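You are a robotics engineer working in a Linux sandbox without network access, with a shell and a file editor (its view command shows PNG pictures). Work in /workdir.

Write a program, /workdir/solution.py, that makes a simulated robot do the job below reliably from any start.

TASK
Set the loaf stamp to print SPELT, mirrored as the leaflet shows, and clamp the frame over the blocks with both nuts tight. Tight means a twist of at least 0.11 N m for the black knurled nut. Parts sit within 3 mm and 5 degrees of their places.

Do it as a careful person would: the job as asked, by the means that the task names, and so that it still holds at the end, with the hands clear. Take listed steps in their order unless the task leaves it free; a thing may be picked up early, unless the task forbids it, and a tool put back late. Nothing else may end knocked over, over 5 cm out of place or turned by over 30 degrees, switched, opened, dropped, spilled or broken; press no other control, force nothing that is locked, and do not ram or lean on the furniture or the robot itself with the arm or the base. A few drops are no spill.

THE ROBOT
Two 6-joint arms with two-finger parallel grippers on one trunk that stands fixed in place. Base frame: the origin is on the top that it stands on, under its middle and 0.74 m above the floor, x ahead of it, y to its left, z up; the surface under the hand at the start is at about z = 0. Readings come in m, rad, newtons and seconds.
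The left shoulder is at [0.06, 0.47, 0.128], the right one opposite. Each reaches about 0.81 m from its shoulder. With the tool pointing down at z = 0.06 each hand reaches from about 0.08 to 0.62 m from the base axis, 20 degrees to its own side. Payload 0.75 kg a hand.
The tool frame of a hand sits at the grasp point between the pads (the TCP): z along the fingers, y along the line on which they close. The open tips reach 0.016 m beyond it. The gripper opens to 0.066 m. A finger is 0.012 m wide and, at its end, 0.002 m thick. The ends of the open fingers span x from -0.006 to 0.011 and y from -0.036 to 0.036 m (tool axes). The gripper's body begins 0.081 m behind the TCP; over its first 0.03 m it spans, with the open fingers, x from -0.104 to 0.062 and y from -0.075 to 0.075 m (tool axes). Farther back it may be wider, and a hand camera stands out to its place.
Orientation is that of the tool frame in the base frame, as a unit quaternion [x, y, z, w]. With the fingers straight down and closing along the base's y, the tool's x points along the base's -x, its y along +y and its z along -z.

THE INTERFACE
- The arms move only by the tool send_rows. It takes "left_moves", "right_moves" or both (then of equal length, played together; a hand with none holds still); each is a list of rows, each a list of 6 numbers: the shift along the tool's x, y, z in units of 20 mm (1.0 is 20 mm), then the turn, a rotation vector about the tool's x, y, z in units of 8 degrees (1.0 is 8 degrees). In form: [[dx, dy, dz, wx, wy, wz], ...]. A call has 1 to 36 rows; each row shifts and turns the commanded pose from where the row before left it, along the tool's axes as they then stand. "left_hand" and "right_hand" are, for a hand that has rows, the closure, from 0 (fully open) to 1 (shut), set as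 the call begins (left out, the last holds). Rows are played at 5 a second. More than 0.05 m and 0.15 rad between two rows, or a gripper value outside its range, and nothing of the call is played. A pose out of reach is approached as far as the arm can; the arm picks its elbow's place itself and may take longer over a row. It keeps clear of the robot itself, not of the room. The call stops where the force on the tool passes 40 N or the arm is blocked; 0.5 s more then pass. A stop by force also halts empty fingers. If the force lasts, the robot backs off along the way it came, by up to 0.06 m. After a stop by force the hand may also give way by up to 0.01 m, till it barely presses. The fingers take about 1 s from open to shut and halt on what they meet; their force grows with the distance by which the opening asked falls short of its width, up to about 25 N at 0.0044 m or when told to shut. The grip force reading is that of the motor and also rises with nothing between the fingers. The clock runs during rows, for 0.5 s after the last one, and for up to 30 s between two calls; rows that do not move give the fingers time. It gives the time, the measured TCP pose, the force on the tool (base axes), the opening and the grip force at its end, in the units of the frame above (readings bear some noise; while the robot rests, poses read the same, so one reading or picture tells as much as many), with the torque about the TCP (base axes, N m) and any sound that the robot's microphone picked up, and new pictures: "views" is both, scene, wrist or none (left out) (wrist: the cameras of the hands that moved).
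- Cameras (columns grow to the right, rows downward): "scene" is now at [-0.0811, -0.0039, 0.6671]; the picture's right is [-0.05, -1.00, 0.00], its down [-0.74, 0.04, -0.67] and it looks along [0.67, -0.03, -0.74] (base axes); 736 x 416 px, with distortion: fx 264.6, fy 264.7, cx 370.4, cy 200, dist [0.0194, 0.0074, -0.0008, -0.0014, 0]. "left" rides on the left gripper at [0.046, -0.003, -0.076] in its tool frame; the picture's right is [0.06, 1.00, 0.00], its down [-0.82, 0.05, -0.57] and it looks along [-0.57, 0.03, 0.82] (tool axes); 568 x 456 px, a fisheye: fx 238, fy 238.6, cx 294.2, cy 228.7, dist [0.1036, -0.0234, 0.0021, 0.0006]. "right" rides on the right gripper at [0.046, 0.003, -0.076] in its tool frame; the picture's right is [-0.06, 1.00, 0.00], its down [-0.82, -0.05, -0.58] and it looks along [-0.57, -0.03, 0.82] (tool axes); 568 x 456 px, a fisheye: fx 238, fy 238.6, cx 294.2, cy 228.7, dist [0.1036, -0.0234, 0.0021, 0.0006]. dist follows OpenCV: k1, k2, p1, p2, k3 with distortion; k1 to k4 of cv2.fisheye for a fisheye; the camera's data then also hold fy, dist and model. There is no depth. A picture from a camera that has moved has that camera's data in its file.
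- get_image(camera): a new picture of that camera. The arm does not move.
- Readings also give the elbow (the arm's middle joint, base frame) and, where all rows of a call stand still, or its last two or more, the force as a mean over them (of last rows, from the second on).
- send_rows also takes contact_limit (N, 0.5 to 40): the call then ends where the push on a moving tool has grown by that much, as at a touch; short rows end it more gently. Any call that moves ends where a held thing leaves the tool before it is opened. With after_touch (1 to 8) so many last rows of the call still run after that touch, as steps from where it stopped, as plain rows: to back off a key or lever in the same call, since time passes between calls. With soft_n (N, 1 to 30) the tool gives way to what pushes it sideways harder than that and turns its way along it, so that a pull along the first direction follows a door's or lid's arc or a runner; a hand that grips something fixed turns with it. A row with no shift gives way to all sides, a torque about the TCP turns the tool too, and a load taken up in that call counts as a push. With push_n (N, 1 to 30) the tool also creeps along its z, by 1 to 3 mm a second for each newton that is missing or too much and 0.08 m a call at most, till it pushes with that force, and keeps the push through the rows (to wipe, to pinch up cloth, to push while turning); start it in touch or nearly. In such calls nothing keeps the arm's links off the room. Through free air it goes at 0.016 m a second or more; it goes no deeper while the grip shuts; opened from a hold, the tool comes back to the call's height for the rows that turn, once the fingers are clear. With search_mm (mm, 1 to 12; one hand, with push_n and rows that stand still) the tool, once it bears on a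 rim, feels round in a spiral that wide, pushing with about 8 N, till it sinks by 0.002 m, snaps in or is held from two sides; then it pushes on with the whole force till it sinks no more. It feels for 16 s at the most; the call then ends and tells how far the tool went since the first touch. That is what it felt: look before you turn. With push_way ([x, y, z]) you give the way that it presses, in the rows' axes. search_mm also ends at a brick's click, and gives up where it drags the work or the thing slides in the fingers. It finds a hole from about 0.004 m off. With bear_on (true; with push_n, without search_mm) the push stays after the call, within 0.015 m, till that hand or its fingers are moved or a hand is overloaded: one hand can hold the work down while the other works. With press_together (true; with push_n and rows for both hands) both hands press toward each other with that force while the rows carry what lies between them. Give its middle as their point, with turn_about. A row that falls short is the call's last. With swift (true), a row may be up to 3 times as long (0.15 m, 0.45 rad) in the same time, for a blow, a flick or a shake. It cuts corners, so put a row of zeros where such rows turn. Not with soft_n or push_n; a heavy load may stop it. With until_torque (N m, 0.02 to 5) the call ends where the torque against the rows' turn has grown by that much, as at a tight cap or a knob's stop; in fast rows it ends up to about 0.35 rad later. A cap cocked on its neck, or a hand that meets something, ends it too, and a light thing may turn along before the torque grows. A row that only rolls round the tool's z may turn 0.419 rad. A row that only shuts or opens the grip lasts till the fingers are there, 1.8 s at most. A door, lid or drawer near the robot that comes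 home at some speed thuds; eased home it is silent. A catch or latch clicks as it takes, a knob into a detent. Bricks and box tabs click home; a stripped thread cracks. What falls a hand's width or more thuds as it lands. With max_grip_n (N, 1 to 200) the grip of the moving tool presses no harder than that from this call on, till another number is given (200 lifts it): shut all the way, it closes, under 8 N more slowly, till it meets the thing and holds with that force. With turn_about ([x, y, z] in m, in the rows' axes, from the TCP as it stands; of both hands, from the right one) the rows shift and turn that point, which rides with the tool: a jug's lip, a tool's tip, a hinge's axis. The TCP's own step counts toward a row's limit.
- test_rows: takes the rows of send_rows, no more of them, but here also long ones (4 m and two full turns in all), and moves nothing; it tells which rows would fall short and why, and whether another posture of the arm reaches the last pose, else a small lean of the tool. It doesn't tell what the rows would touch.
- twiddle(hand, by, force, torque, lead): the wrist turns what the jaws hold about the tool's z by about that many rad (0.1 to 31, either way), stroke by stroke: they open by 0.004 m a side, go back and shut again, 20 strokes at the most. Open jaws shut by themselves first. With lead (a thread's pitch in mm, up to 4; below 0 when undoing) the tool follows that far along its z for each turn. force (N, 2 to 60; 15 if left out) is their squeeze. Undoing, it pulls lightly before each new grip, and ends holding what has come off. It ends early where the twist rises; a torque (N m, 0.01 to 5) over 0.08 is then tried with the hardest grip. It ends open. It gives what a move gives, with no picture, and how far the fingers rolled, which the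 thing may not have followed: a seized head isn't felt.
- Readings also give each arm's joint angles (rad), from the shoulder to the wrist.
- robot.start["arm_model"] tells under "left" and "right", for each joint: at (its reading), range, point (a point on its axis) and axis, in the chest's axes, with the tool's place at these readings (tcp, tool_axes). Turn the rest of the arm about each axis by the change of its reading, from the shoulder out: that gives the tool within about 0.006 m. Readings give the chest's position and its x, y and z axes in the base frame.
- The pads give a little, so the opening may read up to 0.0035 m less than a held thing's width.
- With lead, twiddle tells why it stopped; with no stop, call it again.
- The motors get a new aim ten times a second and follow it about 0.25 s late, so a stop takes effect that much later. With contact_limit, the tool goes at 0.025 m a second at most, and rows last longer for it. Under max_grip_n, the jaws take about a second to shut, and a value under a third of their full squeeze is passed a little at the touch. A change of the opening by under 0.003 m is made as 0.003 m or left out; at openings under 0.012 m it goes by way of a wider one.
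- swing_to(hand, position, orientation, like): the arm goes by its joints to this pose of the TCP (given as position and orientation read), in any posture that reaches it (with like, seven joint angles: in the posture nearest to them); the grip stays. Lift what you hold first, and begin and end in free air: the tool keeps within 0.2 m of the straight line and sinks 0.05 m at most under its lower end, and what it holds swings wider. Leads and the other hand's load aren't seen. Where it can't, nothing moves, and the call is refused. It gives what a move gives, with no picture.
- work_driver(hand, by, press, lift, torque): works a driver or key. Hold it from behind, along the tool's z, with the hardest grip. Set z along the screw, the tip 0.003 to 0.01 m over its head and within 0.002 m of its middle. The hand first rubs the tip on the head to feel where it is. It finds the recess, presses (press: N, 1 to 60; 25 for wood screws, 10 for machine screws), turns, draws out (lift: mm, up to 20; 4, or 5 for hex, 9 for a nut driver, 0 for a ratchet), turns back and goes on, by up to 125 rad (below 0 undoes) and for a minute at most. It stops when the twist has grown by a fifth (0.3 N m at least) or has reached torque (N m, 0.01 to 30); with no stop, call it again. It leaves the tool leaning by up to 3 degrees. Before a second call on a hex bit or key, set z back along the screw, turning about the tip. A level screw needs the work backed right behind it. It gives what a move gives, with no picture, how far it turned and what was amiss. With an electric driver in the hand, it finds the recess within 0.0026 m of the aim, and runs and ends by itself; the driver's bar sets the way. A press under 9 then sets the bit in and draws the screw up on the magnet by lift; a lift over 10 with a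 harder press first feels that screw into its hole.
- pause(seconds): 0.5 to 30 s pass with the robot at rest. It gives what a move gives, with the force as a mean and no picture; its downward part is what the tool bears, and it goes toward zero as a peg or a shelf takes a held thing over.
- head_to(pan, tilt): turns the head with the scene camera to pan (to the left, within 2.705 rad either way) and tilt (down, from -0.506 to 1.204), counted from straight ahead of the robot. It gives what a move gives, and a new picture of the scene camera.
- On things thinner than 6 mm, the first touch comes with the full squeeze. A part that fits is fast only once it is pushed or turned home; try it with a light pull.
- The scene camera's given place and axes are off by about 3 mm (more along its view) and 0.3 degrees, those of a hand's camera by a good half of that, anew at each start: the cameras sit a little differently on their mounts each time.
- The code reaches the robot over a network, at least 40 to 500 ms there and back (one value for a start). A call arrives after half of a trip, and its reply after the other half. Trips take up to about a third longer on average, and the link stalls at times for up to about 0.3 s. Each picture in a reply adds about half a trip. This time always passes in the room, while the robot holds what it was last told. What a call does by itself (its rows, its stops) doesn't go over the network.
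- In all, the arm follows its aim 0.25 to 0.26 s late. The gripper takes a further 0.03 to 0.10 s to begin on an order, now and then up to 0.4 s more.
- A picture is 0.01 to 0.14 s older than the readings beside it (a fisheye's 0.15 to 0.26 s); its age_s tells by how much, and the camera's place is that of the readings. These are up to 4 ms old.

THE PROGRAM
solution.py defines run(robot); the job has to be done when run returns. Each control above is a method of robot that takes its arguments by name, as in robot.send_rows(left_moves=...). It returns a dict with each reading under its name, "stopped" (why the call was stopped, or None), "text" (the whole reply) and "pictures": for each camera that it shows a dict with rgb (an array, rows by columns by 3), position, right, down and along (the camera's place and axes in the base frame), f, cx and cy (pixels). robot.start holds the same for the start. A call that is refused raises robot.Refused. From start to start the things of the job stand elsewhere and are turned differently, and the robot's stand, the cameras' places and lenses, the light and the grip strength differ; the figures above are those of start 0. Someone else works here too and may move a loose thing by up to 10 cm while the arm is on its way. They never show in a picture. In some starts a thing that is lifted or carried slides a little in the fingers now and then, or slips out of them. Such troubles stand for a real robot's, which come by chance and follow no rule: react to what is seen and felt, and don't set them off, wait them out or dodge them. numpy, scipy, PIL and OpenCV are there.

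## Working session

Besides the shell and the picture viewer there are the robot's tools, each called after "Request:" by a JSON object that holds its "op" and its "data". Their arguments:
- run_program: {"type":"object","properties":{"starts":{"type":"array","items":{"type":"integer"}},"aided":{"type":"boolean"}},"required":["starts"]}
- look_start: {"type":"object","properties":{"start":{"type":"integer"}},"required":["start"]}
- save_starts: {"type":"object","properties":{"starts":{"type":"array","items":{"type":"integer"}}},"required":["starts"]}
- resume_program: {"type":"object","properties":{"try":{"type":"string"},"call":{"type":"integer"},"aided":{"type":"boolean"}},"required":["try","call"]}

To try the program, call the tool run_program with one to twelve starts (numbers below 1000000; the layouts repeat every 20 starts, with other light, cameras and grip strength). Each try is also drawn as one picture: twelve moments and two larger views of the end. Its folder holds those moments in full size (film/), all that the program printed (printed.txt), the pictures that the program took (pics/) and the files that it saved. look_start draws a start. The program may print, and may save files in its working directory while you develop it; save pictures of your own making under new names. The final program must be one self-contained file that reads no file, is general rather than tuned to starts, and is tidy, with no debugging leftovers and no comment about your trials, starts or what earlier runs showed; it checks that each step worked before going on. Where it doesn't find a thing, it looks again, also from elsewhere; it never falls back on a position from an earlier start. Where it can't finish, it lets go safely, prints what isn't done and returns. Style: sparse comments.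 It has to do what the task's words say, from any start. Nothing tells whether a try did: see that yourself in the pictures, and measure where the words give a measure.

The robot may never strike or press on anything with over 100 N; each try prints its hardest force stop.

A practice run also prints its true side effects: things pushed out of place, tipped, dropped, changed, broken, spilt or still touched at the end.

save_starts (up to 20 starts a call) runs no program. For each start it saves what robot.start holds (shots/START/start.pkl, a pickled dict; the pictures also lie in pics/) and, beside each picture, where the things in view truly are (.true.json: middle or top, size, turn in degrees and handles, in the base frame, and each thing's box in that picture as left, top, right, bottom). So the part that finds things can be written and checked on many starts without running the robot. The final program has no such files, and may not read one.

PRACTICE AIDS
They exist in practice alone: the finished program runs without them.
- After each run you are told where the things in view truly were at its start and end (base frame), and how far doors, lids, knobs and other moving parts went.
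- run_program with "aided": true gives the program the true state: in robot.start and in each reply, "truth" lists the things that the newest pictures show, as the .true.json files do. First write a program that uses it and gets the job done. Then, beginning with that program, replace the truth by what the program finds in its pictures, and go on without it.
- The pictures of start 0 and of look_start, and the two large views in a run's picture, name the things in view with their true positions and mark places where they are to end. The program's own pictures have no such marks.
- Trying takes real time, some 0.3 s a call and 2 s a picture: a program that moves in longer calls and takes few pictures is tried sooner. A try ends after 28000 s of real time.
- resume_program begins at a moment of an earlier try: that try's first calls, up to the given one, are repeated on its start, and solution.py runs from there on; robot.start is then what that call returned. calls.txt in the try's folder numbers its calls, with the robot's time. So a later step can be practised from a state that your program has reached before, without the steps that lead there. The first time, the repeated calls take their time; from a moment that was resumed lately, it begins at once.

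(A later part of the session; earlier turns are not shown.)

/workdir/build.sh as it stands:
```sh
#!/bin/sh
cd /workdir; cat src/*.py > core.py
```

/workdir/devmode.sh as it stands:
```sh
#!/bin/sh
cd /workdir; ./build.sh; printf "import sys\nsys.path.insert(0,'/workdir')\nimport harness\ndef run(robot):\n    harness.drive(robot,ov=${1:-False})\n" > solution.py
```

```bash
cd /workdir && cat harness.py show.sh rr.py
```

```text
import sys, pickle, time, traceback, os, copy
import numpy as np, cv2
import core as c
np.set_printoptions(precision=1,suppress=True,linewidth=200)
S=dict(n=0,truth={},moves=[],quiet=set())
class Rec:
    def __init__(s,robot):
        s._r=robot; s.start=robot.start; s.Refused=robot.Refused; s.log=[]; s._truth(robot.start)
    def _truth(s,r):
        if r.get('truth'):
            for nm in {t['name'] for t in r['truth']}: S['truth'][nm]=[t for t in r['truth'] if t['name']==nm]
    def __getattr__(s,name):
        def call(**kw):
            S['n']+=1
            if S['n']>S.get('limit',800): raise RuntimeError('call limit')
            try: r=getattr(s._r,name)(**kw)
            except s.Refused as e:
                s.log.append((name,kw,('refused',str(e)))); raise
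            s.log.append((name,kw,r)); s._truth(r); S['t']=r.get('t'); return r
        return call
class Replay:
    class Refused(Exception): pass
    def __init__(s,f): s.start,s.log=pickle.load(open(f,'rb')); s.i=0
    def __getattr__(s,name):
        def call(**kw):
            if s.i>=len(s.log): raise SystemExit('end of log')
            n,k,r=s.log[s.i]; s.i+=1
            if n!=name: raise SystemExit('diverged at %d: %s vs %s'%(s.i,n,name))
            if isinstance(r,tuple): raise s.Refused(r[1])
            return r
        return call
OUT=[]
def P(*a):
    line='[%d] '%S['n']+' '.join(str(x) for x in a); OUT.append(line)
def vs_truth(t,job=None):
    key={'block':'block','nut':'nut','frame':'frame','stock':'stock'}[t.kind]
    T=[x for nm,l in S['truth'].items() if key in nm for x in l]
    if not T: return ''
    m=c.apply(t.pose,c.EZ*{'block':.0187,'nut':.0065,'frame':.004,'stock':.026-c.STOCK_HEIGHT}[t.kind])
    x=min(T,key=lambda x:np.linalg.norm(x['centre']-m))
    return '%s d%s yaw %.1f tilt %.1f/%s'%(x['name'][:10],(m-x['centre'])*1e3,(c.yaw_of(t.pose)/c.DEG-x['yaw']+90)%180-90,c.tilt_of(t.pose)/c.DEG,x['tilt'])
def tw(m): t=c.twist(m); return '%s%s'%(t[:3]*1e3,t[3:]/c.DEG)
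def overlay(view,things,name):
    k=2; im=cv2.resize((255*(view.picture['rgb']/255.)**.7).astype(np.uint8),None,fx=k,fy=k,interpolation=cv2.INTER_CUBIC)[...,::-1].copy()
    for t,oth in things:
        f=view.find_edges(t,2,oth)
        if not len(f): continue
        uv=view.project(c.apply(t.pose,f[:,:3])); e=((f[:,3:5]-uv)*f[:,5:7]).sum(1)
        for p,ee,w in zip((uv+.5)*k-.5,e,f[:,8]): cv2.circle(im,(int(p[0]*16),int(p[1]*16)),20,(0,255,0) if abs(ee)<.9 and w>.3 else (0,0,255),-1,cv2.LINE_AA,4)
    os.makedirs('ov',exist_ok=True); cv2.imwrite('ov/%03d_%s.jpg'%(S['n'],name),cv2.rotate(im,cv2.ROTATE_180))
def oth(job,t): return job.occluders(t)
def dbg(what,*a):
    if what=='move':
        arm,q,way,free=a; S['moves'].append((S['n'],arm.hand,q,arm.q,way,free,arm.bias.copy(),arm.drag.copy(),(arm.tool()[:3,3]-arm.tool(q)[:3,3])*1e3,arm.held.kind if arm.held else None))
    elif what=='learn':
        arm,m=a; P('learn',arm.hand,arm.errors*1e3,'max misfit %.1f'%abs(m).max())
    elif what=='stock':
        job,view,st,share,n=a; P('  stock %.2f %d'%(share,n),tw(c.inv(job.stock.pose)@st.pose),vs_truth(st))
        if S.get('ov') or share<.6: overlay(view,[(st,oth(job,st))],'stock')
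    elif what=='stray':
        views,t,score,share,ink=a
        if share>.6: P('    hyp votes %.2f share %.2f ink %.2f'%(score,share,ink),vs_truth(t))
    elif what=='examined':
        job,kind,point,views,t=a; P('  EXAMINED',kind,(point*1e3).round(),len(views),(t.glyph,vs_truth(t)) if t else None)
        os.makedirs('ex',exist_ok=True); pickle.dump((kind,point,[(v.picture,v.camera,v.tool,job.arm_at(point).width) for v in views],job.board,job.things(job.board),copy.deepcopy(S['truth'])),open('ex/%03d.pkl'%S['n'],'wb'))
    elif what=='side':
        job,view,start,t,st=a; P('  SIDE',c.shows_end(view,t),tw(c.inv(start.pose)@t.pose),vs_truth(t),vs_truth(st)); overlay(view,[(t,[]),(st,oth(job,st)+[t])],'side')
    elif what=='nutdown':
        job,view,t,share,nut=a; P('  NUTDOWN %.2f'%share,tw(c.inv(nut.pose)@t.pose),vs_truth(t))
    elif what=='see':
        job,view,t,share,good=a; P('  see',t.kind,t.glyph,'%.2f'%share,'like %.2f'%c.likeness(view,t) if t.glyph else '',good,vs_truth(t))
        if S.get('ov') or not good: overlay(view,[(t,oth(job,t))],'see')
    elif what=='grip':
        job,arm,t,tool=a; P('  grip w %.1f'%(arm.width*1e3),'miss',arm.miss(tool)*1e3)
    elif what=='plan':
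        job,t,arm,g,place,final=a; P('PLAN',t.kind,t.glyph,'at',(t.pose[:3,3]*1e3).round(),arm.hand,'turn',g.turn,'lean',g.lean,'cost %.1f'%g.cost,'to',(place[:3,3]*1e3).round(),'final' if final else 'RELAY')
    elif what=='held':
        job,view,h,t,share=a; P('  held %.2f'%share,'like %.2f'%c.likeness(view,t) if t.glyph else '',tw(c.inv(h.pose)@t.pose),vs_truth(t))
        if S.get('ov') or share<.6: overlay(view,[(t,oth(job,t))],'held')
    elif what=='hover':
        job,arm,tool=a; P('  hover',tw(c.inv(tool@arm.held.pose)@arm.tool()@arm.held.pose),'F',arm.reply[arm.hand+'_contact_force'])
    elif what=='seated':
        job,k,seen,place=a; P('  SEATED',k,tw(c.inv(place)@seen.pose) if seen else None)
    elif what=='stroke':
        job,arm,tool=a; r=arm.reply; P('  stroke',tw(c.inv(tool)@arm.tool()),'w %.1f'%(arm.width*1e3),'T',arm.torque(),(r['stopped'] or '')[:90])
    elif what=='survey':
        for t in a[0].loose: P('found',t.kind,t.glyph,'%.2f'%getattr(t,'score',0),vs_truth(t))
    elif what=='checkpoint':
        job,name=a; r=job.robot; job.robot=None
        for x in job.arms: x.robot=None
        os.makedirs('ck',exist_ok=True); pickle.dump(job,open('ck/%s.pkl'%name,'wb')); job.robot=r
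        for x in job.arms: x.robot=r
        P('checkpoint',name); S.setdefault('marks',[]).append((name,S['n']))
    else: P(what,*a)
c.dbg=dbg
c.print=lambda *a:(P('PRINT',*a),print(*a))
def restore(f,robot):
    job=pickle.load(open(f,'rb')); job.robot=robot
    for x in job.arms: x.robot=robot; x.note(robot.start)
    return job
def drive(robot,fn=None,ov=False):
    rec=Rec(robot); t0=time.process_time(); S['ov']=ov
    try: (fn or c.run)(rec)
    except Exception: P(traceback.format_exc()); print(traceback.format_exc()[-400:])
    finally:
        open('log.txt','w').write('\n'.join(OUT)+'\n'); pickle.dump(S['moves'],open('moves.pkl','wb'))
        if not isinstance(robot,Replay): pickle.dump((robot.start,rec.log),open('rec.pkl','wb'))
        print('calls',S['n'],'t',S.get('t'),'cpu %.0f'%(time.process_time()-t0),' '.join('%s:%d'%m for m in S.get('marks',[])))
if __name__=='__main__':
    r=Replay(os.path.abspath(sys.argv[1])+'/rec.pkl'); os.makedirs('/workdir/replay',exist_ok=True); os.chdir('/workdir/replay'); drive(r,ov=len(sys.argv)>2)
#!/bin/sh
# show.sh run from to
awk -F'[][]' -v a=$2 -v b=$3 '$2>=a && $2<=b' /workdir/runs/$1*/log.txt | cut -c1-${4:-170}
import pickle,sys,glob
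import numpy as np
st,log=pickle.load(open(glob.glob('runs/%s*/rec.pkl'%sys.argv[1])[0],'rb'))
a,b=int(sys.argv[2]),int(sys.argv[3]); full=len(sys.argv)>4
for i in range(a-1,min(b,len(log))):
    n,kw,r=log[i]
    kk={k:(('%d rows'%len(v),np.round(np.sum(v,0),2).tolist()) if k.endswith('moves') else v) for k,v in kw.items() if k not in('like','orientation','position')}
    if isinstance(r,tuple): print(i+1,n,kk,r); continue
    h='left' if 'left' in str(kw) else 'right'
    print(i+1,n,kk,'|',r[h+'_position'],'F',r[h+'_contact_force'],'T',r[h+'_ft_torque'],'w',r[h+'_width'],'g',r[h+'_finger_force'],'q6',r[h+'_joint angles'][-1],(r['stopped'] or '')[:60])
    if full: print('   ',r['text'][:int(sys.argv[4])].replace('\n',' / '))
```

```bash
cd /workdir && for r in 027_start11 027_start13 027_start15; do echo == $r; grep -E "PRINT|SIDE|PLAN|NUTDOWN|EXAMINED|checkpoint|spots" runs/$r/log.txt | cut -c1-190; done
```

```text
== 027_start11
[24] spots [(0.29, array([480., -97.,  30.])), (0.26, array([477., 120.,  30.]))]
[29]   EXAMINED frame [480. -97.  30.] 4 (None, 'keeper fra d[-1.2  0.4  1.6] yaw -0.2 tilt 0.4/0')
[29] checkpoint 10
[29] PLAN block ear at [376. 398.  12.] left turn 0 lean 0 cost 0.0 to [363. 154.  34.] final
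[45] checkpoint 9
[45] PLAN block ear at [ 323. -113.   11.] right turn 180 lean 0 cost 0.0 to [362. -13.  34.] final
[57] checkpoint 8
[57] PLAN block S at [ 360. -168.   11.] right turn 0 lean 10 cost 0.0 to [362.  13.  34.] final
[69] checkpoint 7
[69] PLAN block P at [308. 270.  12.] left turn 180 lean 0 cost 0.0 to [362.  41.  34.] final
[82] checkpoint 6
[82] PLAN block E at [461. 389.  12.] left turn 0 lean 0 cost 0.0 to [363.  70.  34.] final
[93] checkpoint 5
[93] PLAN block L at [ 325. -285.   11.] right turn 0 lean 0 cost 0.0 to [253.  -8.  12.] RELAY
[102] PLAN block L at [253.  -8.  12.] left turn 0 lean 0 cost 0.0 to [363.  98.  34.] final
[115] checkpoint 4
[129] spots [(0.83, array([ 486., -318.,   30.])), (0.62, array([ 364., -323.,   30.])), (0.39, array([ 480., -145.,   30.])), (0.4, array([ 243., -157.,   30.])), (0.71, array([575., 234., 
[134]   EXAMINED block [ 486. -318.   30.] 4 None
[139]   EXAMINED block [573. 233.  30.] 4 (None, 'letter-t b d[-1.6  0.9  0.3] yaw -0.9 tilt 96.3/100')
[139] PLAN block None at [560. 235.  19.] left turn 90 lean -110 cost 0.0 to [253.  10.  32.] RELAY
[150] spots [(0.77, array([255.,  -6.,  30.]))]
[155]   EXAMINED block [255.  -6.  30.] 4 (None, 'letter-t b d[-2.5 -0.3  1. ] yaw -0.7 tilt 98.7/100')
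[155] PLAN block None at [254.  11.  33.] right turn 90 lean 55 cost 0.0 to [253.  -8.  12.] RELAY
[164] PLAN block T at [252.  -6.  12.] left turn 0 lean 0 cost 0.0 to [363. 127.  34.] final
[177] checkpoint 3
[178] PLAN frame None at [484.  40.  14.] left turn 180 lean 20 cost 0.0 to [362.  72.  44.] final
[192]   SIDE True [-0.8 -0.6  0.5][0.  0.1 0.2] keeper fra d[ 0.3  1.9 -0.9] yaw -0.2 tilt 1.3/0 walnut sta d[ 0.6  1.1 -1.2] yaw -0.6 tilt 1.3/0
[198] checkpoint 2
[198] PLAN nut None at [ 439. -196.   12.] right turn 90 lean 0 cost 0.0 to [363. -47.  52.] final
[299]   NUTDOWN 1.00 [-0.7 -0.1 -0.6][-0. -0.  0.] black knur d[-3.  -0.  -0.2] yaw -69.3 tilt 0.0/0
[299] checkpoint 1
[299] PLAN nut None at [ 469. -272.   12.] right turn 0 lean 0 cost 0.0 to [253.  -8.  12.] RELAY
[308] PLAN nut None at [253.  -8.  12.] left turn 270 lean 0 cost 0.0 to [364. 185.  52.] final
[401]   NUTDOWN 1.00 [ 0.8  0.3 -0.8][-0.  0.  0.] black knur d[-1.  -0.1 -0.2] yaw 13.0 tilt 0.2/0
[401] checkpoint 0
[402] PRINT The stamp is set and clamped.
== 027_start13
[24] spots [(0.25, array([485., -60.,  30.])), (0.24, array([484., 121.,  30.]))]
[29]   EXAMINED frame [485. -60.  30.] 4 (None, 'keeper fra d[ 3.1 -2.9 -1. ] yaw -0.2 tilt 1.1/0')
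[29] checkpoint 10
[29] PLAN block ear at [400. 395.  12.] left turn 0 lean 0 cost 0.0 to [367. 152.  34.] final
[40] checkpoint 9
[40] PLAN block ear at [ 311. -196.   11.] right turn 180 lean 0 cost 0.0 to [367. -16.  34.] final
[55] checkpoint 8
[55] PLAN block S at [ 356. -272.   11.] right turn 0 lean 10 cost 0.0 to [367.  12.  34.] final
[78] checkpoint 7
[78] PLAN block P at [324. 245.  11.] left turn 180 lean 0 cost 0.0 to [366.  40.  34.] final
[92] checkpoint 6
[92] PLAN block E at [433. 331.  11.] left turn 0 lean 0 cost 0.0 to [367.  68.  34.] final
[103] checkpoint 5
[103] PLAN block L at [ 311. -143.   12.] right turn 180 lean 0 cost 0.0 to [255.   7.  12.] RELAY
[112] PLAN block L at [255.   7.  12.] left turn 0 lean 0 cost 0.0 to [367.  96.  34.] final
[130] checkpoint 4
[130] PLAN block T at [467. 385.  11.] left turn 0 lean 0 cost 0.0 to [367. 124.  34.] final
[145] checkpoint 3
[146] PLAN frame None at [488.  37.  11.] left turn 180 lean -15 cost 0.0 to [367.  68.  44.] final
[155]   SIDE True [ 0.1 -0.1  0.4][ 0.  -0.  -0.1] keeper fra d[ 0.5 -1.1 -2. ] yaw -0.2 tilt 0.5/0 walnut sta d[ 1.  -2.2 -1.6] yaw -0.3 tilt 0.7/0
[162] checkpoint 2
[162] PLAN nut None at [ 465. -132.   12.] right turn 90 lean 0 cost 0.0 to [366. -50.  52.] final
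[270]   NUTDOWN 0.99 [-0.8  0.2 -0.5][-0. -0. -0.] black knur d[ 2.3 -1.4 -0.1] yaw -18.3 tilt 0.2/0
[270] checkpoint 1
[270] PLAN nut None at [ 421. -305.   12.] right turn 0 lean 0 cost 0.0 to [255.   7.  12.] RELAY
[279] PLAN nut None at [255.   7.  12.] left turn 270 lean 0 cost 0.0 to [368. 184.  52.] final
[381]   NUTDOWN 1.00 [ 0.7  0.  -0.6][-0.  0. -0.] black knur d[ 1.4 -2.2 -0.5] yaw -37.0 tilt 0.2/0
[381] checkpoint 0
[382] PRINT The stamp is set and clamped.
== 027_start15
[23] spots [(0.26, array([ 482., -145.,   30.])), (0.25, array([482.,  28.,  30.]))]
[27]   EXAMINED frame [ 482. -145.   30.] 4 (None, 'keeper fra d[1.7 3.7 0.6] yaw -0.2 tilt 0.6/0')
[27] checkpoint 10
[27] PLAN block ear at [490. 285.  12.] left turn 0 lean 0 cost 0.0 to [366.  58.  34.] final
[41] checkpoint 9
[41] PLAN block ear at [ 310. -290.   12.] right turn 180 lean 0 cost 0.0 to [ 365. -110.   34.] final
[56] checkpoint 8
[56] PLAN block S at [ 372. -361.   11.] right turn 0 lean 0 cost 0.0 to [366. -82.  34.] final
[66] checkpoint 7
[66] PLAN block P at [310. 173.  12.] left turn 0 lean 20 cost 0.0 to [367. -54.  34.] final
[79] checkpoint 6
[93] spots [(0.41, array([ 474., -265.,   30.])), (0.36, array([ 514., -324.,   30.])), (0.81, array([ 423., -331.,   30.])), (0.42, array([ 224., -419.,   30.])), (0.53, array([ 520., -186.
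[97]   EXAMINED block [564. 218.  30.] 4 (None, 'letter-e b d[1.  4.5 2.1] yaw -15.4 tilt 86.0/90')
[97] PLAN block None at [552. 217.  13.] left turn 0 lean 90 cost 0.0 to [239. 177.  24.] RELAY
[106] spots [(0.83, array([256., 175.,  30.]))]
[110]   EXAMINED block [256. 175.  30.] 4 (None, 'letter-e b d[0.2 3.4 0.3] yaw -0.4 tilt 90.9/90')
[110] PLAN block None at [237. 176.  25.] left turn 180 lean -45 cost 1.2 to [ 255. -183.   12.] RELAY
[123] PLAN block E at [ 254. -183.   11.] right turn 0 lean 0 cost 0.0 to [367. -26.  34.] final
[134] checkpoint 5
[134] PLAN block L at [ 310. -226.   12.] right turn 0 lean 0 cost 0.0 to [366.   2.  34.] final
[151] checkpoint 4
[151] PLAN block T at [421. 205.  11.] left turn 0 lean 0 cost 0.0 to [366.  30.  34.] final
[164] checkpoint 3
[166] PLAN frame None at [487. -56.  13.] left turn 0 lean 35 cost 3.8 to [366. -27.  44.] final
[175]   SIDE True [-1.  -0.  -0.7][-0.2  0.   0.1] keeper fra d[ 1.9  5.  -0.8] yaw 0.2 tilt 0.6/1 walnut sta d[ 2.9  5.  -1. ] yaw -0.4 tilt 0.8/0
[183] checkpoint 2
[183] PLAN nut None at [ 392. -271.   12.] right turn 90 lean 0 cost 0.0 to [ 365. -143.   52.] final
[289]   NUTDOWN 0.98 [-0.9  0.4 -0. ][-0. -0. -0.] black knur d[1.  3.5 0.3] yaw -76.5 tilt 0.7/0
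[289] checkpoint 1
[289] PLAN nut None at [ 455. -336.   12.] right turn 0 lean 0 cost 0.0 to [256.  -3.  12.] RELAY
[297] PLAN nut None at [256.  -3.  12.] left turn 270 lean 0 cost 0.0 to [367.  89.  52.] final
[299] PRINT the nut is not where it was
[301] PLAN nut None at [265.  49.  12.] left turn 270 lean 0 cost 0.0 to [367.  89.  52.] final
[404]   NUTDOWN 1.00 [ 0.7  0.3 -0.6][-0.  0. -0.] black knur d[1.2 3.6 0.1] yaw -46.5 tilt 0.3/0
[404] checkpoint 0
[405] PRINT The stamp is set and clamped.
```

```bash
cd /workdir && cat src/b_parts.py src/c_vision.py
```

```text
# ---------------------------------------------------------------- the parts
# The stock's origin is the middle of its top, x along the row, y away from the triangle.
# The board's origin is on its top, that of every other part in the middle of its underside.

BOARD_TOP = 12 * MM
STOCK_HEIGHT = 32 * MM
PITCH = 28 * MM
POCKET_DEPTH = 10 * MM
STUD_X = 117 * MM
STUD_TOP = 20 * MM
BLOCK_TOP = 34 * MM
GLYPH_Z = 35.7 * MM
FRAME_TOP = 8 * MM
NUT_TOP = 13 * MM
NUT_RADIUS = 12.9 * MM

# Pockets in the leaflet's order, counted from the middle of the row.
SETTING = [(-3, 'ear'), (3, 'ear'), (2, 'S'), (1, 'P'), (0, 'E'), (-1, 'L'), (-2, 'T')]

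# Raised strokes in mm, as seen from above with the triangle nearest.
GLYPHS = {
    'ear': [[(0, -11.5), (0, 11.4)]] + [[(-5.8, y + 4.9), (0, y), (5.8, y + 4.9)] for y in (-6, -0.5, 5)],
    'S': [[(-5.8, 7.1), (-2.55, 9.55), (1.85, 9.75), (5.4, 7.65), (6.35, 4.3), (4.2, 1.2), (-4.2, -1.2),
           (-6.35, -4.3), (-5.4, -7.65), (-1.85, -9.75), (2.55, -9.55), (5.8, -7.1)]],
    'P': [[(6.1, -10), (6.1, 10), (-2, 10), (-5.1, 8.1), (-6.3, 4.6), (-5.6, 1.6), (-3, -0.7), (6.1, -1.2)]],
    'E': [[(-6.3, 10), (6, 10), (6, -10), (-6.3, -10)], [(6, 0.9), (-2.7, 0.9)]],
    'L': [[(5.7, 9.9), (5.7, -9.9), (-6.2, -9.9)]],
    'T': [[(-7.3, 9.9), (7.3, 9.9)], [(0, 9.9), (0, -9.9)]],
    'O': [[(7 * np.sin(a), 10 * np.cos(a)) for a in np.arange(13) * np.pi / 6]],
    'Y': [[(-6.9, 9.9), (0, 0), (6.9, 9.9)], [(0, 0), (0, -9.9)]],
}
STROKES = {name: np.array([pair for line in lines for pair in zip(line, line[1:])]) * MM
           for name, lines in GLYPHS.items()}

BOXES = {
    'board': [box(420, 170, -12, 0)],
    'leaflet': [box(212, 3, 0, 306)],
    'stock': [box(140, 45, -32, 0), box(3, 3, 0, 20, at=117), box(3, 3, 0, 20, at=-117)],
    'block': [box(11.85, 14.85, 11, 33.7), box(11.85, 19, 1.5, 11), box(10.5, 17.5, 0, 1.5)],
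    'frame': [box(133, 5.6, 0, 8) + [EY * y * MM, EY * 0] for y in (-21.4, 21.4)]
             + [box(17.7, 27, 0, 8, at=x) for x in (-115.3, 115.3)],
    'nut': [box(12, 12, 0, 13)],
}
MIDDLES = {'block': EZ * 18 * MM, 'frame': EZ * FRAME_TOP / 2, 'nut': EZ * NUT_TOP / 2}

# What rises across an edge: brightness, the look of metal, or any colour either way.
BRIGHT, METAL, ANY = range(3)


def stroke_radius(glyph):
    return (1.15 if glyph == 'ear' else 1.6) * MM


def stroke_distance(glyph, xy):
    """Distance of points from the raised strokes of a glyph, below zero within them."""
    a, b = STROKES[glyph][:, 0], STROKES[glyph][:, 1]
    d = xy[..., None, :2] - a
    t = np.clip((d * (b - a)).sum(-1) / ((b - a) ** 2).sum(-1), 0, 1)
    return norm(d - t[..., None] * (b - a)).min(-1) - stroke_radius(glyph)


def edge_points(points, along, toward, channel, weight):
    """Rows of point, direction, side on which the channel is higher, channel and weight."""
    n = len(points)
    return np.c_[points, np.broadcast_to(along, (n, 3)), np.broadcast_to(toward, (n, 3)),
                 np.full(n, channel), np.full(n, weight)]


def edge(a, b, toward, step, channel=BRIGHT, weight=1.0):
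    a, b = np.asarray(a, float), np.asarray(b, float)
    n = max(2, round(norm(b - a) / step))
    return edge_points(a + (b - a) * (np.arange(n)[:, None] + 0.5) / n, unit(b - a), toward, channel, weight)


def sides(x, y, z, trim, at=0.0):
    """The four sides of a level rectangle as their two ends and outward normal."""
    for normal, along, out, length in ((EX, EY, x, y), (-EX, EY, x, y), (EY, EX, y, x), (-EY, EX, y, x)):
        middle = normal * out + [at, 0, z]
        yield middle - along * (length - trim), middle + along * (length - trim), normal


def ring(radius, z, count, at=0.0):
    a = np.arange(count) * 2 * np.pi / count
    out = np.c_[np.cos(a), np.sin(a), 0 * a]
    return out * radius + [at, 0, z], np.cross(EZ, out), out


def board_edges(eye, fine):
    return np.vstack([edge(a, b, -n, 12 * MM) for a, b, n in sides(0.42, 0.17, 0, 5 * MM)])


def stock_edges(eye, fine):
    rows = []
    for a, b, n in sides(0.14, 0.045, 0, 5 * MM):
        if (eye - a) @ n < 0:
            rows.append(edge(a, b, n, 4 * MM))
        elif fine:
            rows.append(edge(a, b, -n, 4 * MM, weight=0.3))
        if (eye - a) @ n > 0.01 and not fine:
            rows.append(edge(a - EZ * STOCK_HEIGHT, b - EZ * STOCK_HEIGHT, -EZ, 4 * MM, weight=0.5))
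    if fine:
        corners = np.array([[-7.3, -42.2, 0], [7.3, -42.2, 0], [0, -31.8, 0]]) * MM
        for a, b in zip(corners, np.roll(corners, 1, 0)):
            rows.append(edge(0.85 * a + 0.15 * b, 0.15 * a + 0.85 * b, corners.mean(0) - (a + b) / 2, 1.2 * MM))
        for k in range(-3, 4):
            rows += [edge(a, b, n, 3 * MM) for a, b, n in sides(12.6 * MM, 19.6 * MM, 0, 2 * MM, k * PITCH)]
    return np.vstack(rows)


def frame_edges(eye, fine):
    rows = [edge(a, b, -n, 3 * MM, METAL) for a, b, n in sides(0.133, 0.027, FRAME_TOP, 7 * MM)]
    rows += [edge(a, b, n, 3 * MM, METAL) for a, b, n in sides(97.6 * MM, 15.8 * MM, FRAME_TOP, 2 * MM)]
    if fine:
        rows += [edge_points(*ring(3.7 * MM, FRAME_TOP, 12, x), METAL, 1.0) for x in (-STUD_X, STUD_X)]
    return np.vstack(rows)


def nut_edges(eye, fine):
    rows = []
    for z, side in ((NUT_TOP, 1), (0, -1)):
        points, along, out = ring(NUT_RADIUS, z, 60)
        outline = (((eye - points) * out).sum(1) > 0) != ((eye[2] - z) * side > 0)
        rows.append(edge_points(points, along, out + EZ * side, BRIGHT, 1.0)[outline])
    return np.vstack(rows)


def glyph_edges(glyph, eye):
    rows, radius = [], stroke_radius(glyph)
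    for a, b in STROKES[glyph]:
        line = edge(np.r_[a, GLYPH_Z], np.r_[b, GLYPH_Z], EZ, 1.2 * MM)
        along, ends = line[0, 3:6], np.c_[[a, b], [GLYPH_Z] * 2]
        sight = unit(eye - line[0, :3])
        across, ahead = unit(np.cross(along, sight)), unit(along - sight * (along @ sight))
        for points, way, out in ((line[:, :3], along, across), (line[:, :3], along, -across),
                                 (ends[:1], across, -ahead), (ends[1:], across, ahead)):
            rows.append(edge_points(points + out * radius, way, out, BRIGHT, 1.0))
    e = np.vstack(rows)
    beyond = e[:, :3] + e[:, 6:9] * 1.2 * MM
    on_plane = beyond + (eye - beyond) * ((GLYPH_Z - beyond[:, 2]) / (eye[2] - beyond[:, 2]))[:, None]
    return e[stroke_distance(glyph, on_plane) > 0.9 * MM]


def block_edges(glyph, eye):
    rows = []

    def add(a, b, n, m):
        """The edge between the faces with the normals n and m; outlines count most."""
        facing = int((eye - a) @ n > 0) + int((eye - a) @ m > 0)
        if facing:
            rows.append(edge(a, b, n, 2 * MM, ANY, 0.6 if facing == 1 else 0.2))

    for (middle, half), lowest in zip(BOXES['block'], (False, True)):
        top, foot = middle[2] + half[2], middle[2] - half[2]
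        for a, b, n in sides(half[0], half[1], top, 1.5 * MM):
            if not lowest or n[1]:
                add(a, b, n, EZ)
        if lowest:
            for a, b, n in sides(half[0], half[1], foot, 1.5 * MM):
                add(a, b, n, -EZ)
        for i, j in itertools.product((-1, 1), repeat=2):
            corner = np.array([i * half[0], j * half[1], 0])
            add(corner + EZ * (foot + MM), corner + EZ * (top - MM), EX * i, EY * j)
    e = np.vstack(rows)
    for b in BOXES['block'][:2]:
        e = e[~hidden(e[:, :3], eye, b, -0.2 * MM)]
    if glyph and unit(eye - EZ * GLYPH_Z)[2] > 0.4:
        e = np.vstack([e, glyph_edges(glyph, eye)])
    return e


def hull_points(kind, out=-0.8 * MM):
    """Points along a part's edges, so far outside them."""
    if kind == 'nut':
        return np.vstack([ring(NUT_RADIUS + out, z, 20)[0] for z in (-out, NUT_TOP + out)])
    if kind == 'frame':
        return np.vstack([edge(a, b, n, 10 * MM)[:, :3] for z in (1.5 * MM, 6.5 * MM)
                          for x, y in ((0.132 + out, 0.026 + out), (0.0986 - out, 0.0168 - out))
                          for a, b, n in sides(x, y, z, 0)])
    steps = np.array([s for s in itertools.product((-1, 0, 1), repeat=3) if s.count(0) < 2])
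    points = np.vstack([middle + steps * (half + out) for middle, half in BOXES['block'][:2]])
    return points[Thing('block', shift()).distance(points) > out - MM]


def resting(kind, turn):
    """The pose in which the part, turned so, rests on the level with its middle over the origin."""
    m = turn @ shift(*-MIDDLES[kind])
    return shift(z=0.8 * MM - apply(m, hull_points(kind))[:, 2].min()) @ m


class Thing:
    """A thing with its pose; parts are the things fitted to it, with their poses in its axes."""

    def __init__(self, kind, place, glyph=None):
        self.kind, self.pose, self.glyph = kind, place, glyph
        self.parts, self.score = {}, 0.0

    def edges(self, eye, fine):
        if self.kind == 'block':
            return block_edges(self.glyph, eye)
        rows = [{'board': board_edges, 'stock': stock_edges, 'frame': frame_edges, 'nut': nut_edges}[self.kind](eye, fine)]
        for part in self.parts.values() if fine else ():
            local = apply(inv(part.pose), eye)
            if part.kind == 'frame' or part.glyph and unit(local - EZ * GLYPH_Z)[2] > 0.6:
                e = glyph_edges(part.glyph, local) if part.glyph else frame_edges(local, False)
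                turn = part.pose[:3, :3].T
                rows.append(np.c_[apply(part.pose, e[:, :3]), e[:, 3:6] @ turn, e[:, 6:9] @ turn, e[:, 9], e[:, 10] * 0.2])
        return np.vstack(rows)

    def distance(self, points):
        local = apply(inv(self.pose), points)
        return np.min([box_distance(local, b) for b in BOXES[self.kind]], 0)

    def middle(self):
        return apply(self.pose, MIDDLES[self.kind])

    def at(self, place):
        moved = copy.copy(self)
        moved.pose = place
        return moved

# ---------------------------------------------------------------- seeing

# Outline of a finger as its camera sees it: tool axes in mm, y counted from the pad.
FINGER_OUTLINE = np.array([[8, -1.5, 21], [-3.5, -1.5, 20], [-38, 7, -48], [-22, 6, -57], [-22, 6, -70],
                           [10, 8, -76], [24, 60, -70], [27, 40, -45], [26.5, 24, -42], [25, 18, -38]]) * MM


def camera_pose(picture):
    axes = np.array([picture['right'], picture['down'], picture['along']]).T
    return pose(picture['position'], Rotation.from_matrix(axes).as_matrix())


def sample(image, uv):
    flat = np.ascontiguousarray(uv.reshape(-1, uv.shape[-2], 2), np.float32)
    return cv2.remap(image, flat, None, cv2.INTER_LINEAR).reshape(uv.shape[:-1] + image.shape[2:])


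class View:
    """A picture with its camera's pose; given their opening, a hand's own fingers are masked out."""

    def __init__(self, picture, camera, tool=None, width=None):
        self.picture, self.camera, self.tool = picture, camera, tool
        self.rgb = cv2.GaussianBlur(picture['rgb'].astype(np.float32), (0, 0), 0.6)
        rows, columns = self.rgb.shape[:2]
        free = np.zeros((rows, columns), np.uint8)
        free[1:-1, 1:-1] = 1
        if tool is not None:
            free &= cv2.circle(np.zeros_like(free), (columns // 2, rows // 2), round(0.486 * columns), 1, -1)
        if width is not None:
            for side in (-1, 1):
                c = (FINGER_OUTLINE + EY * width / 2) * [1, side, 1]
                outline = np.vstack([np.linspace(a, b, 8) for a, b in zip(c, np.roll(c, -1, 0))])
                cv2.fillPoly(free, [self.project(apply(tool, outline)).round().astype(np.int32)], 0)
            body = grid([-21 * MM], np.linspace(-1, 1, 30) ** 3 * 0.3, -63 * MM)[:, 0]
            outline = np.vstack([self.project(apply(tool, body)), [[columns + 50, rows + 50], [-50, rows + 50]]])
            cv2.fillPoly(free, [outline.round().astype(np.int32)], 0)
            free = cv2.erode(free, np.ones((7, 7), np.uint8))
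        self.free = free.astype(np.float32)

    def project(self, points):
        p, k = self.picture, self.picture['dist']
        x, y, z = np.moveaxis(apply(inv(self.camera), points), -1, 0)
        if p['model'] == 'fisheye':
            r = np.hypot(x, y) + 1e-12
            angle = np.minimum(np.arctan2(r, z), 1.8)
            scale = angle * np.polyval([k[3], k[2], k[1], k[0], 1], angle ** 2) / r
            u, v = x * scale, y * scale
        else:
            x, y = x / np.maximum(z, 0.01), y / np.maximum(z, 0.01)
            r2 = x * x + y * y
            scale = np.polyval([k[4], k[1], k[0], 1], r2)
            u = x * scale + 2 * k[2] * x * y + k[3] * (r2 + 2 * x * x)
            v = y * scale + k[2] * (r2 + 2 * y * y) + 2 * k[3] * x * y
        return np.stack([p['f'] * u + p['cx'], p['fy'] * v + p['cy']], -1)

    def colours(self, points):
        """The colours at these points, and which of the points the picture shows."""
        uv = self.project(points)
        return sample(self.rgb, uv), sample(self.free, uv) > 0.99

    def unhidden(self, points, others):
        seen = np.ones(points.shape[:-1], bool)
        points = points + unit(self.camera[:3, 3] - points) * 2.2 * MM
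        for other in others:
            back = inv(other.pose)
            local, eye = apply(back, points), apply(back, self.camera[:3, 3])
            for b in BOXES[other.kind]:
                seen &= ~hidden(local, eye, b, 1.2 * MM)
        return seen

    def find_edges(self, thing, reach, others=()):
        """Looks for each of the thing's edge points across its edge, this many pixels to both sides."""
        e = thing.edges(apply(inv(thing.pose), self.camera[:3, 3]), reach < (4 if self.tool is None else 7))
        points = apply(thing.pose, e[:, :3])
        uv = self.project(points)
        seen = (sample(self.free, uv) > 0.99) & self.unhidden(points, others)
        if not seen.any():
            return np.zeros((0, 9))
        e, uv = e[seen], uv[seen]
        along, toward = (self.project(apply(thing.pose, e[:, :3] + 1e-4 * e[:, i:i + 3])) - uv for i in (3, 6))
        along = unit(along)
        normal = along[:, ::-1] * [-1, 1]
        normal *= np.where((toward * normal).sum(1) < 0, -1, 1)[:, None]
        steps = np.arange(-reach - 1.5, reach + 1.6, 0.5)
        line = uv[:, None] + steps[:, None] * normal[:, None]
        rgb = sum(sample(self.rgb, line + o * along[:, None]) for o in (-1.2, 0, 1.2)) / 3
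        free = sample(self.free, line) > 0.99
        rise, level, steps = rgb[:, 4:] - rgb[:, :-4], (rgb[:, 4:] + rgb[:, :-4]).mean(2) / 2 + 5, steps[2:-2]
        tint = rgb[..., 2].sum(1, keepdims=True) / (rgb[..., 0].sum(1, keepdims=True) + 1)
        change, bluer = norm(rise) / 1.7, np.maximum(rise[..., 2] - 0.85 * tint * rise[..., 0], 0)
        rise = np.choose(e[:, 9:10].astype(int), [rise.mean(2), bluer + 0.3 * change, change])
        peak = (rise[:, 1:-1] >= rise[:, :-2]) & (rise[:, 1:-1] > rise[:, 2:]) & free[:, 5:-1] & free[:, 1:-5]
        strength = np.where(peak, (rise / level)[:, 1:-1], 0)
        n = np.arange(len(e))
        i = (strength * np.exp(-0.7 * (steps[1:-1] / reach) ** 2)).argmax(1)
        a, b, c = rise[n, i], rise[n, i + 1], rise[n, i + 2]
        offset = steps[i + 1] + np.clip(0.25 * (a - c) / np.minimum(a - 2 * b + c, -1e-6), -0.5, 0.5)
        trust = np.clip(strength[n, i] / (0.3 if thing.kind in ('stock', 'nut') and reach > 3 else 0.08) - 0.3, 0, 1)
        return np.c_[e[:, :3], uv + offset[:, None] * normal, normal, e[:, 10], trust]


def fit(thing, views, spread, reaches=(6, 4, 2.5, 2), others=()):
    """Fits the thing's edges to the views, its pose being known within spread (its own axes).

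    Gives the thing at the fitted pose, the share of its edges that were found, and how many were in sight.
    """
    prior, stiffness = thing.pose, np.diag((0.5 / np.asarray(spread, float)) ** 2)
    slack = 2.0 if thing.kind == 'nut' else 0.9
    for reach in reaches:
        found = [(v, v.find_edges(thing, reach, others)) for v in views]
        found = [(v, f) for v, f in found if len(f)]
        if not found:
            return thing, 0.0, 0
        weight, trust = np.vstack([f for _, f in found])[:, 7:].T
        for _ in range(3):
            errors, slopes = [], []
            for v, f in found:
                uv = v.project(apply(thing.pose, f[None, :, :3] + np.vstack([[0, 0, 0], np.eye(3)])[:, None] * 1e-5))
                slope = ((uv[1:] - uv[0]) * f[:, 5:7]).sum(2).T / 1e-5
                errors.append(((f[:, 3:5] - uv[0]) * f[:, 5:7]).sum(1))
                slopes.append(np.c_[slope, np.cross(f[:, :3], slope)])
            error, slope = np.concatenate(errors), np.vstack(slopes)
            w = 0.25 * weight * trust / (1 + (error / max(slack - 0.2, 0.5 * reach - 0.5)) ** 2) ** 2
            step = np.linalg.solve(slope.T @ (slope * w[:, None]) + stiffness,
                                   slope.T @ (w * error) - stiffness @ twist(inv(prior) @ thing.pose))
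            thing = thing.at(thing.pose @ pose(step[:3], step[3:]))
    return thing, (weight * trust * (np.abs(error) < slack)).sum() / weight.sum(), len(weight)


def spread(xy, z, tilt, yaw):
    return [xy * MM, xy * MM, z * MM, tilt * DEG, tilt * DEG, yaw * DEG]
```

```bash
cd /workdir && ./devmode.sh && cat solution.py
```

```text
import sys
sys.path.insert(0,'/workdir')
import harness
def run(robot):
    harness.drive(robot,ov=False)
```

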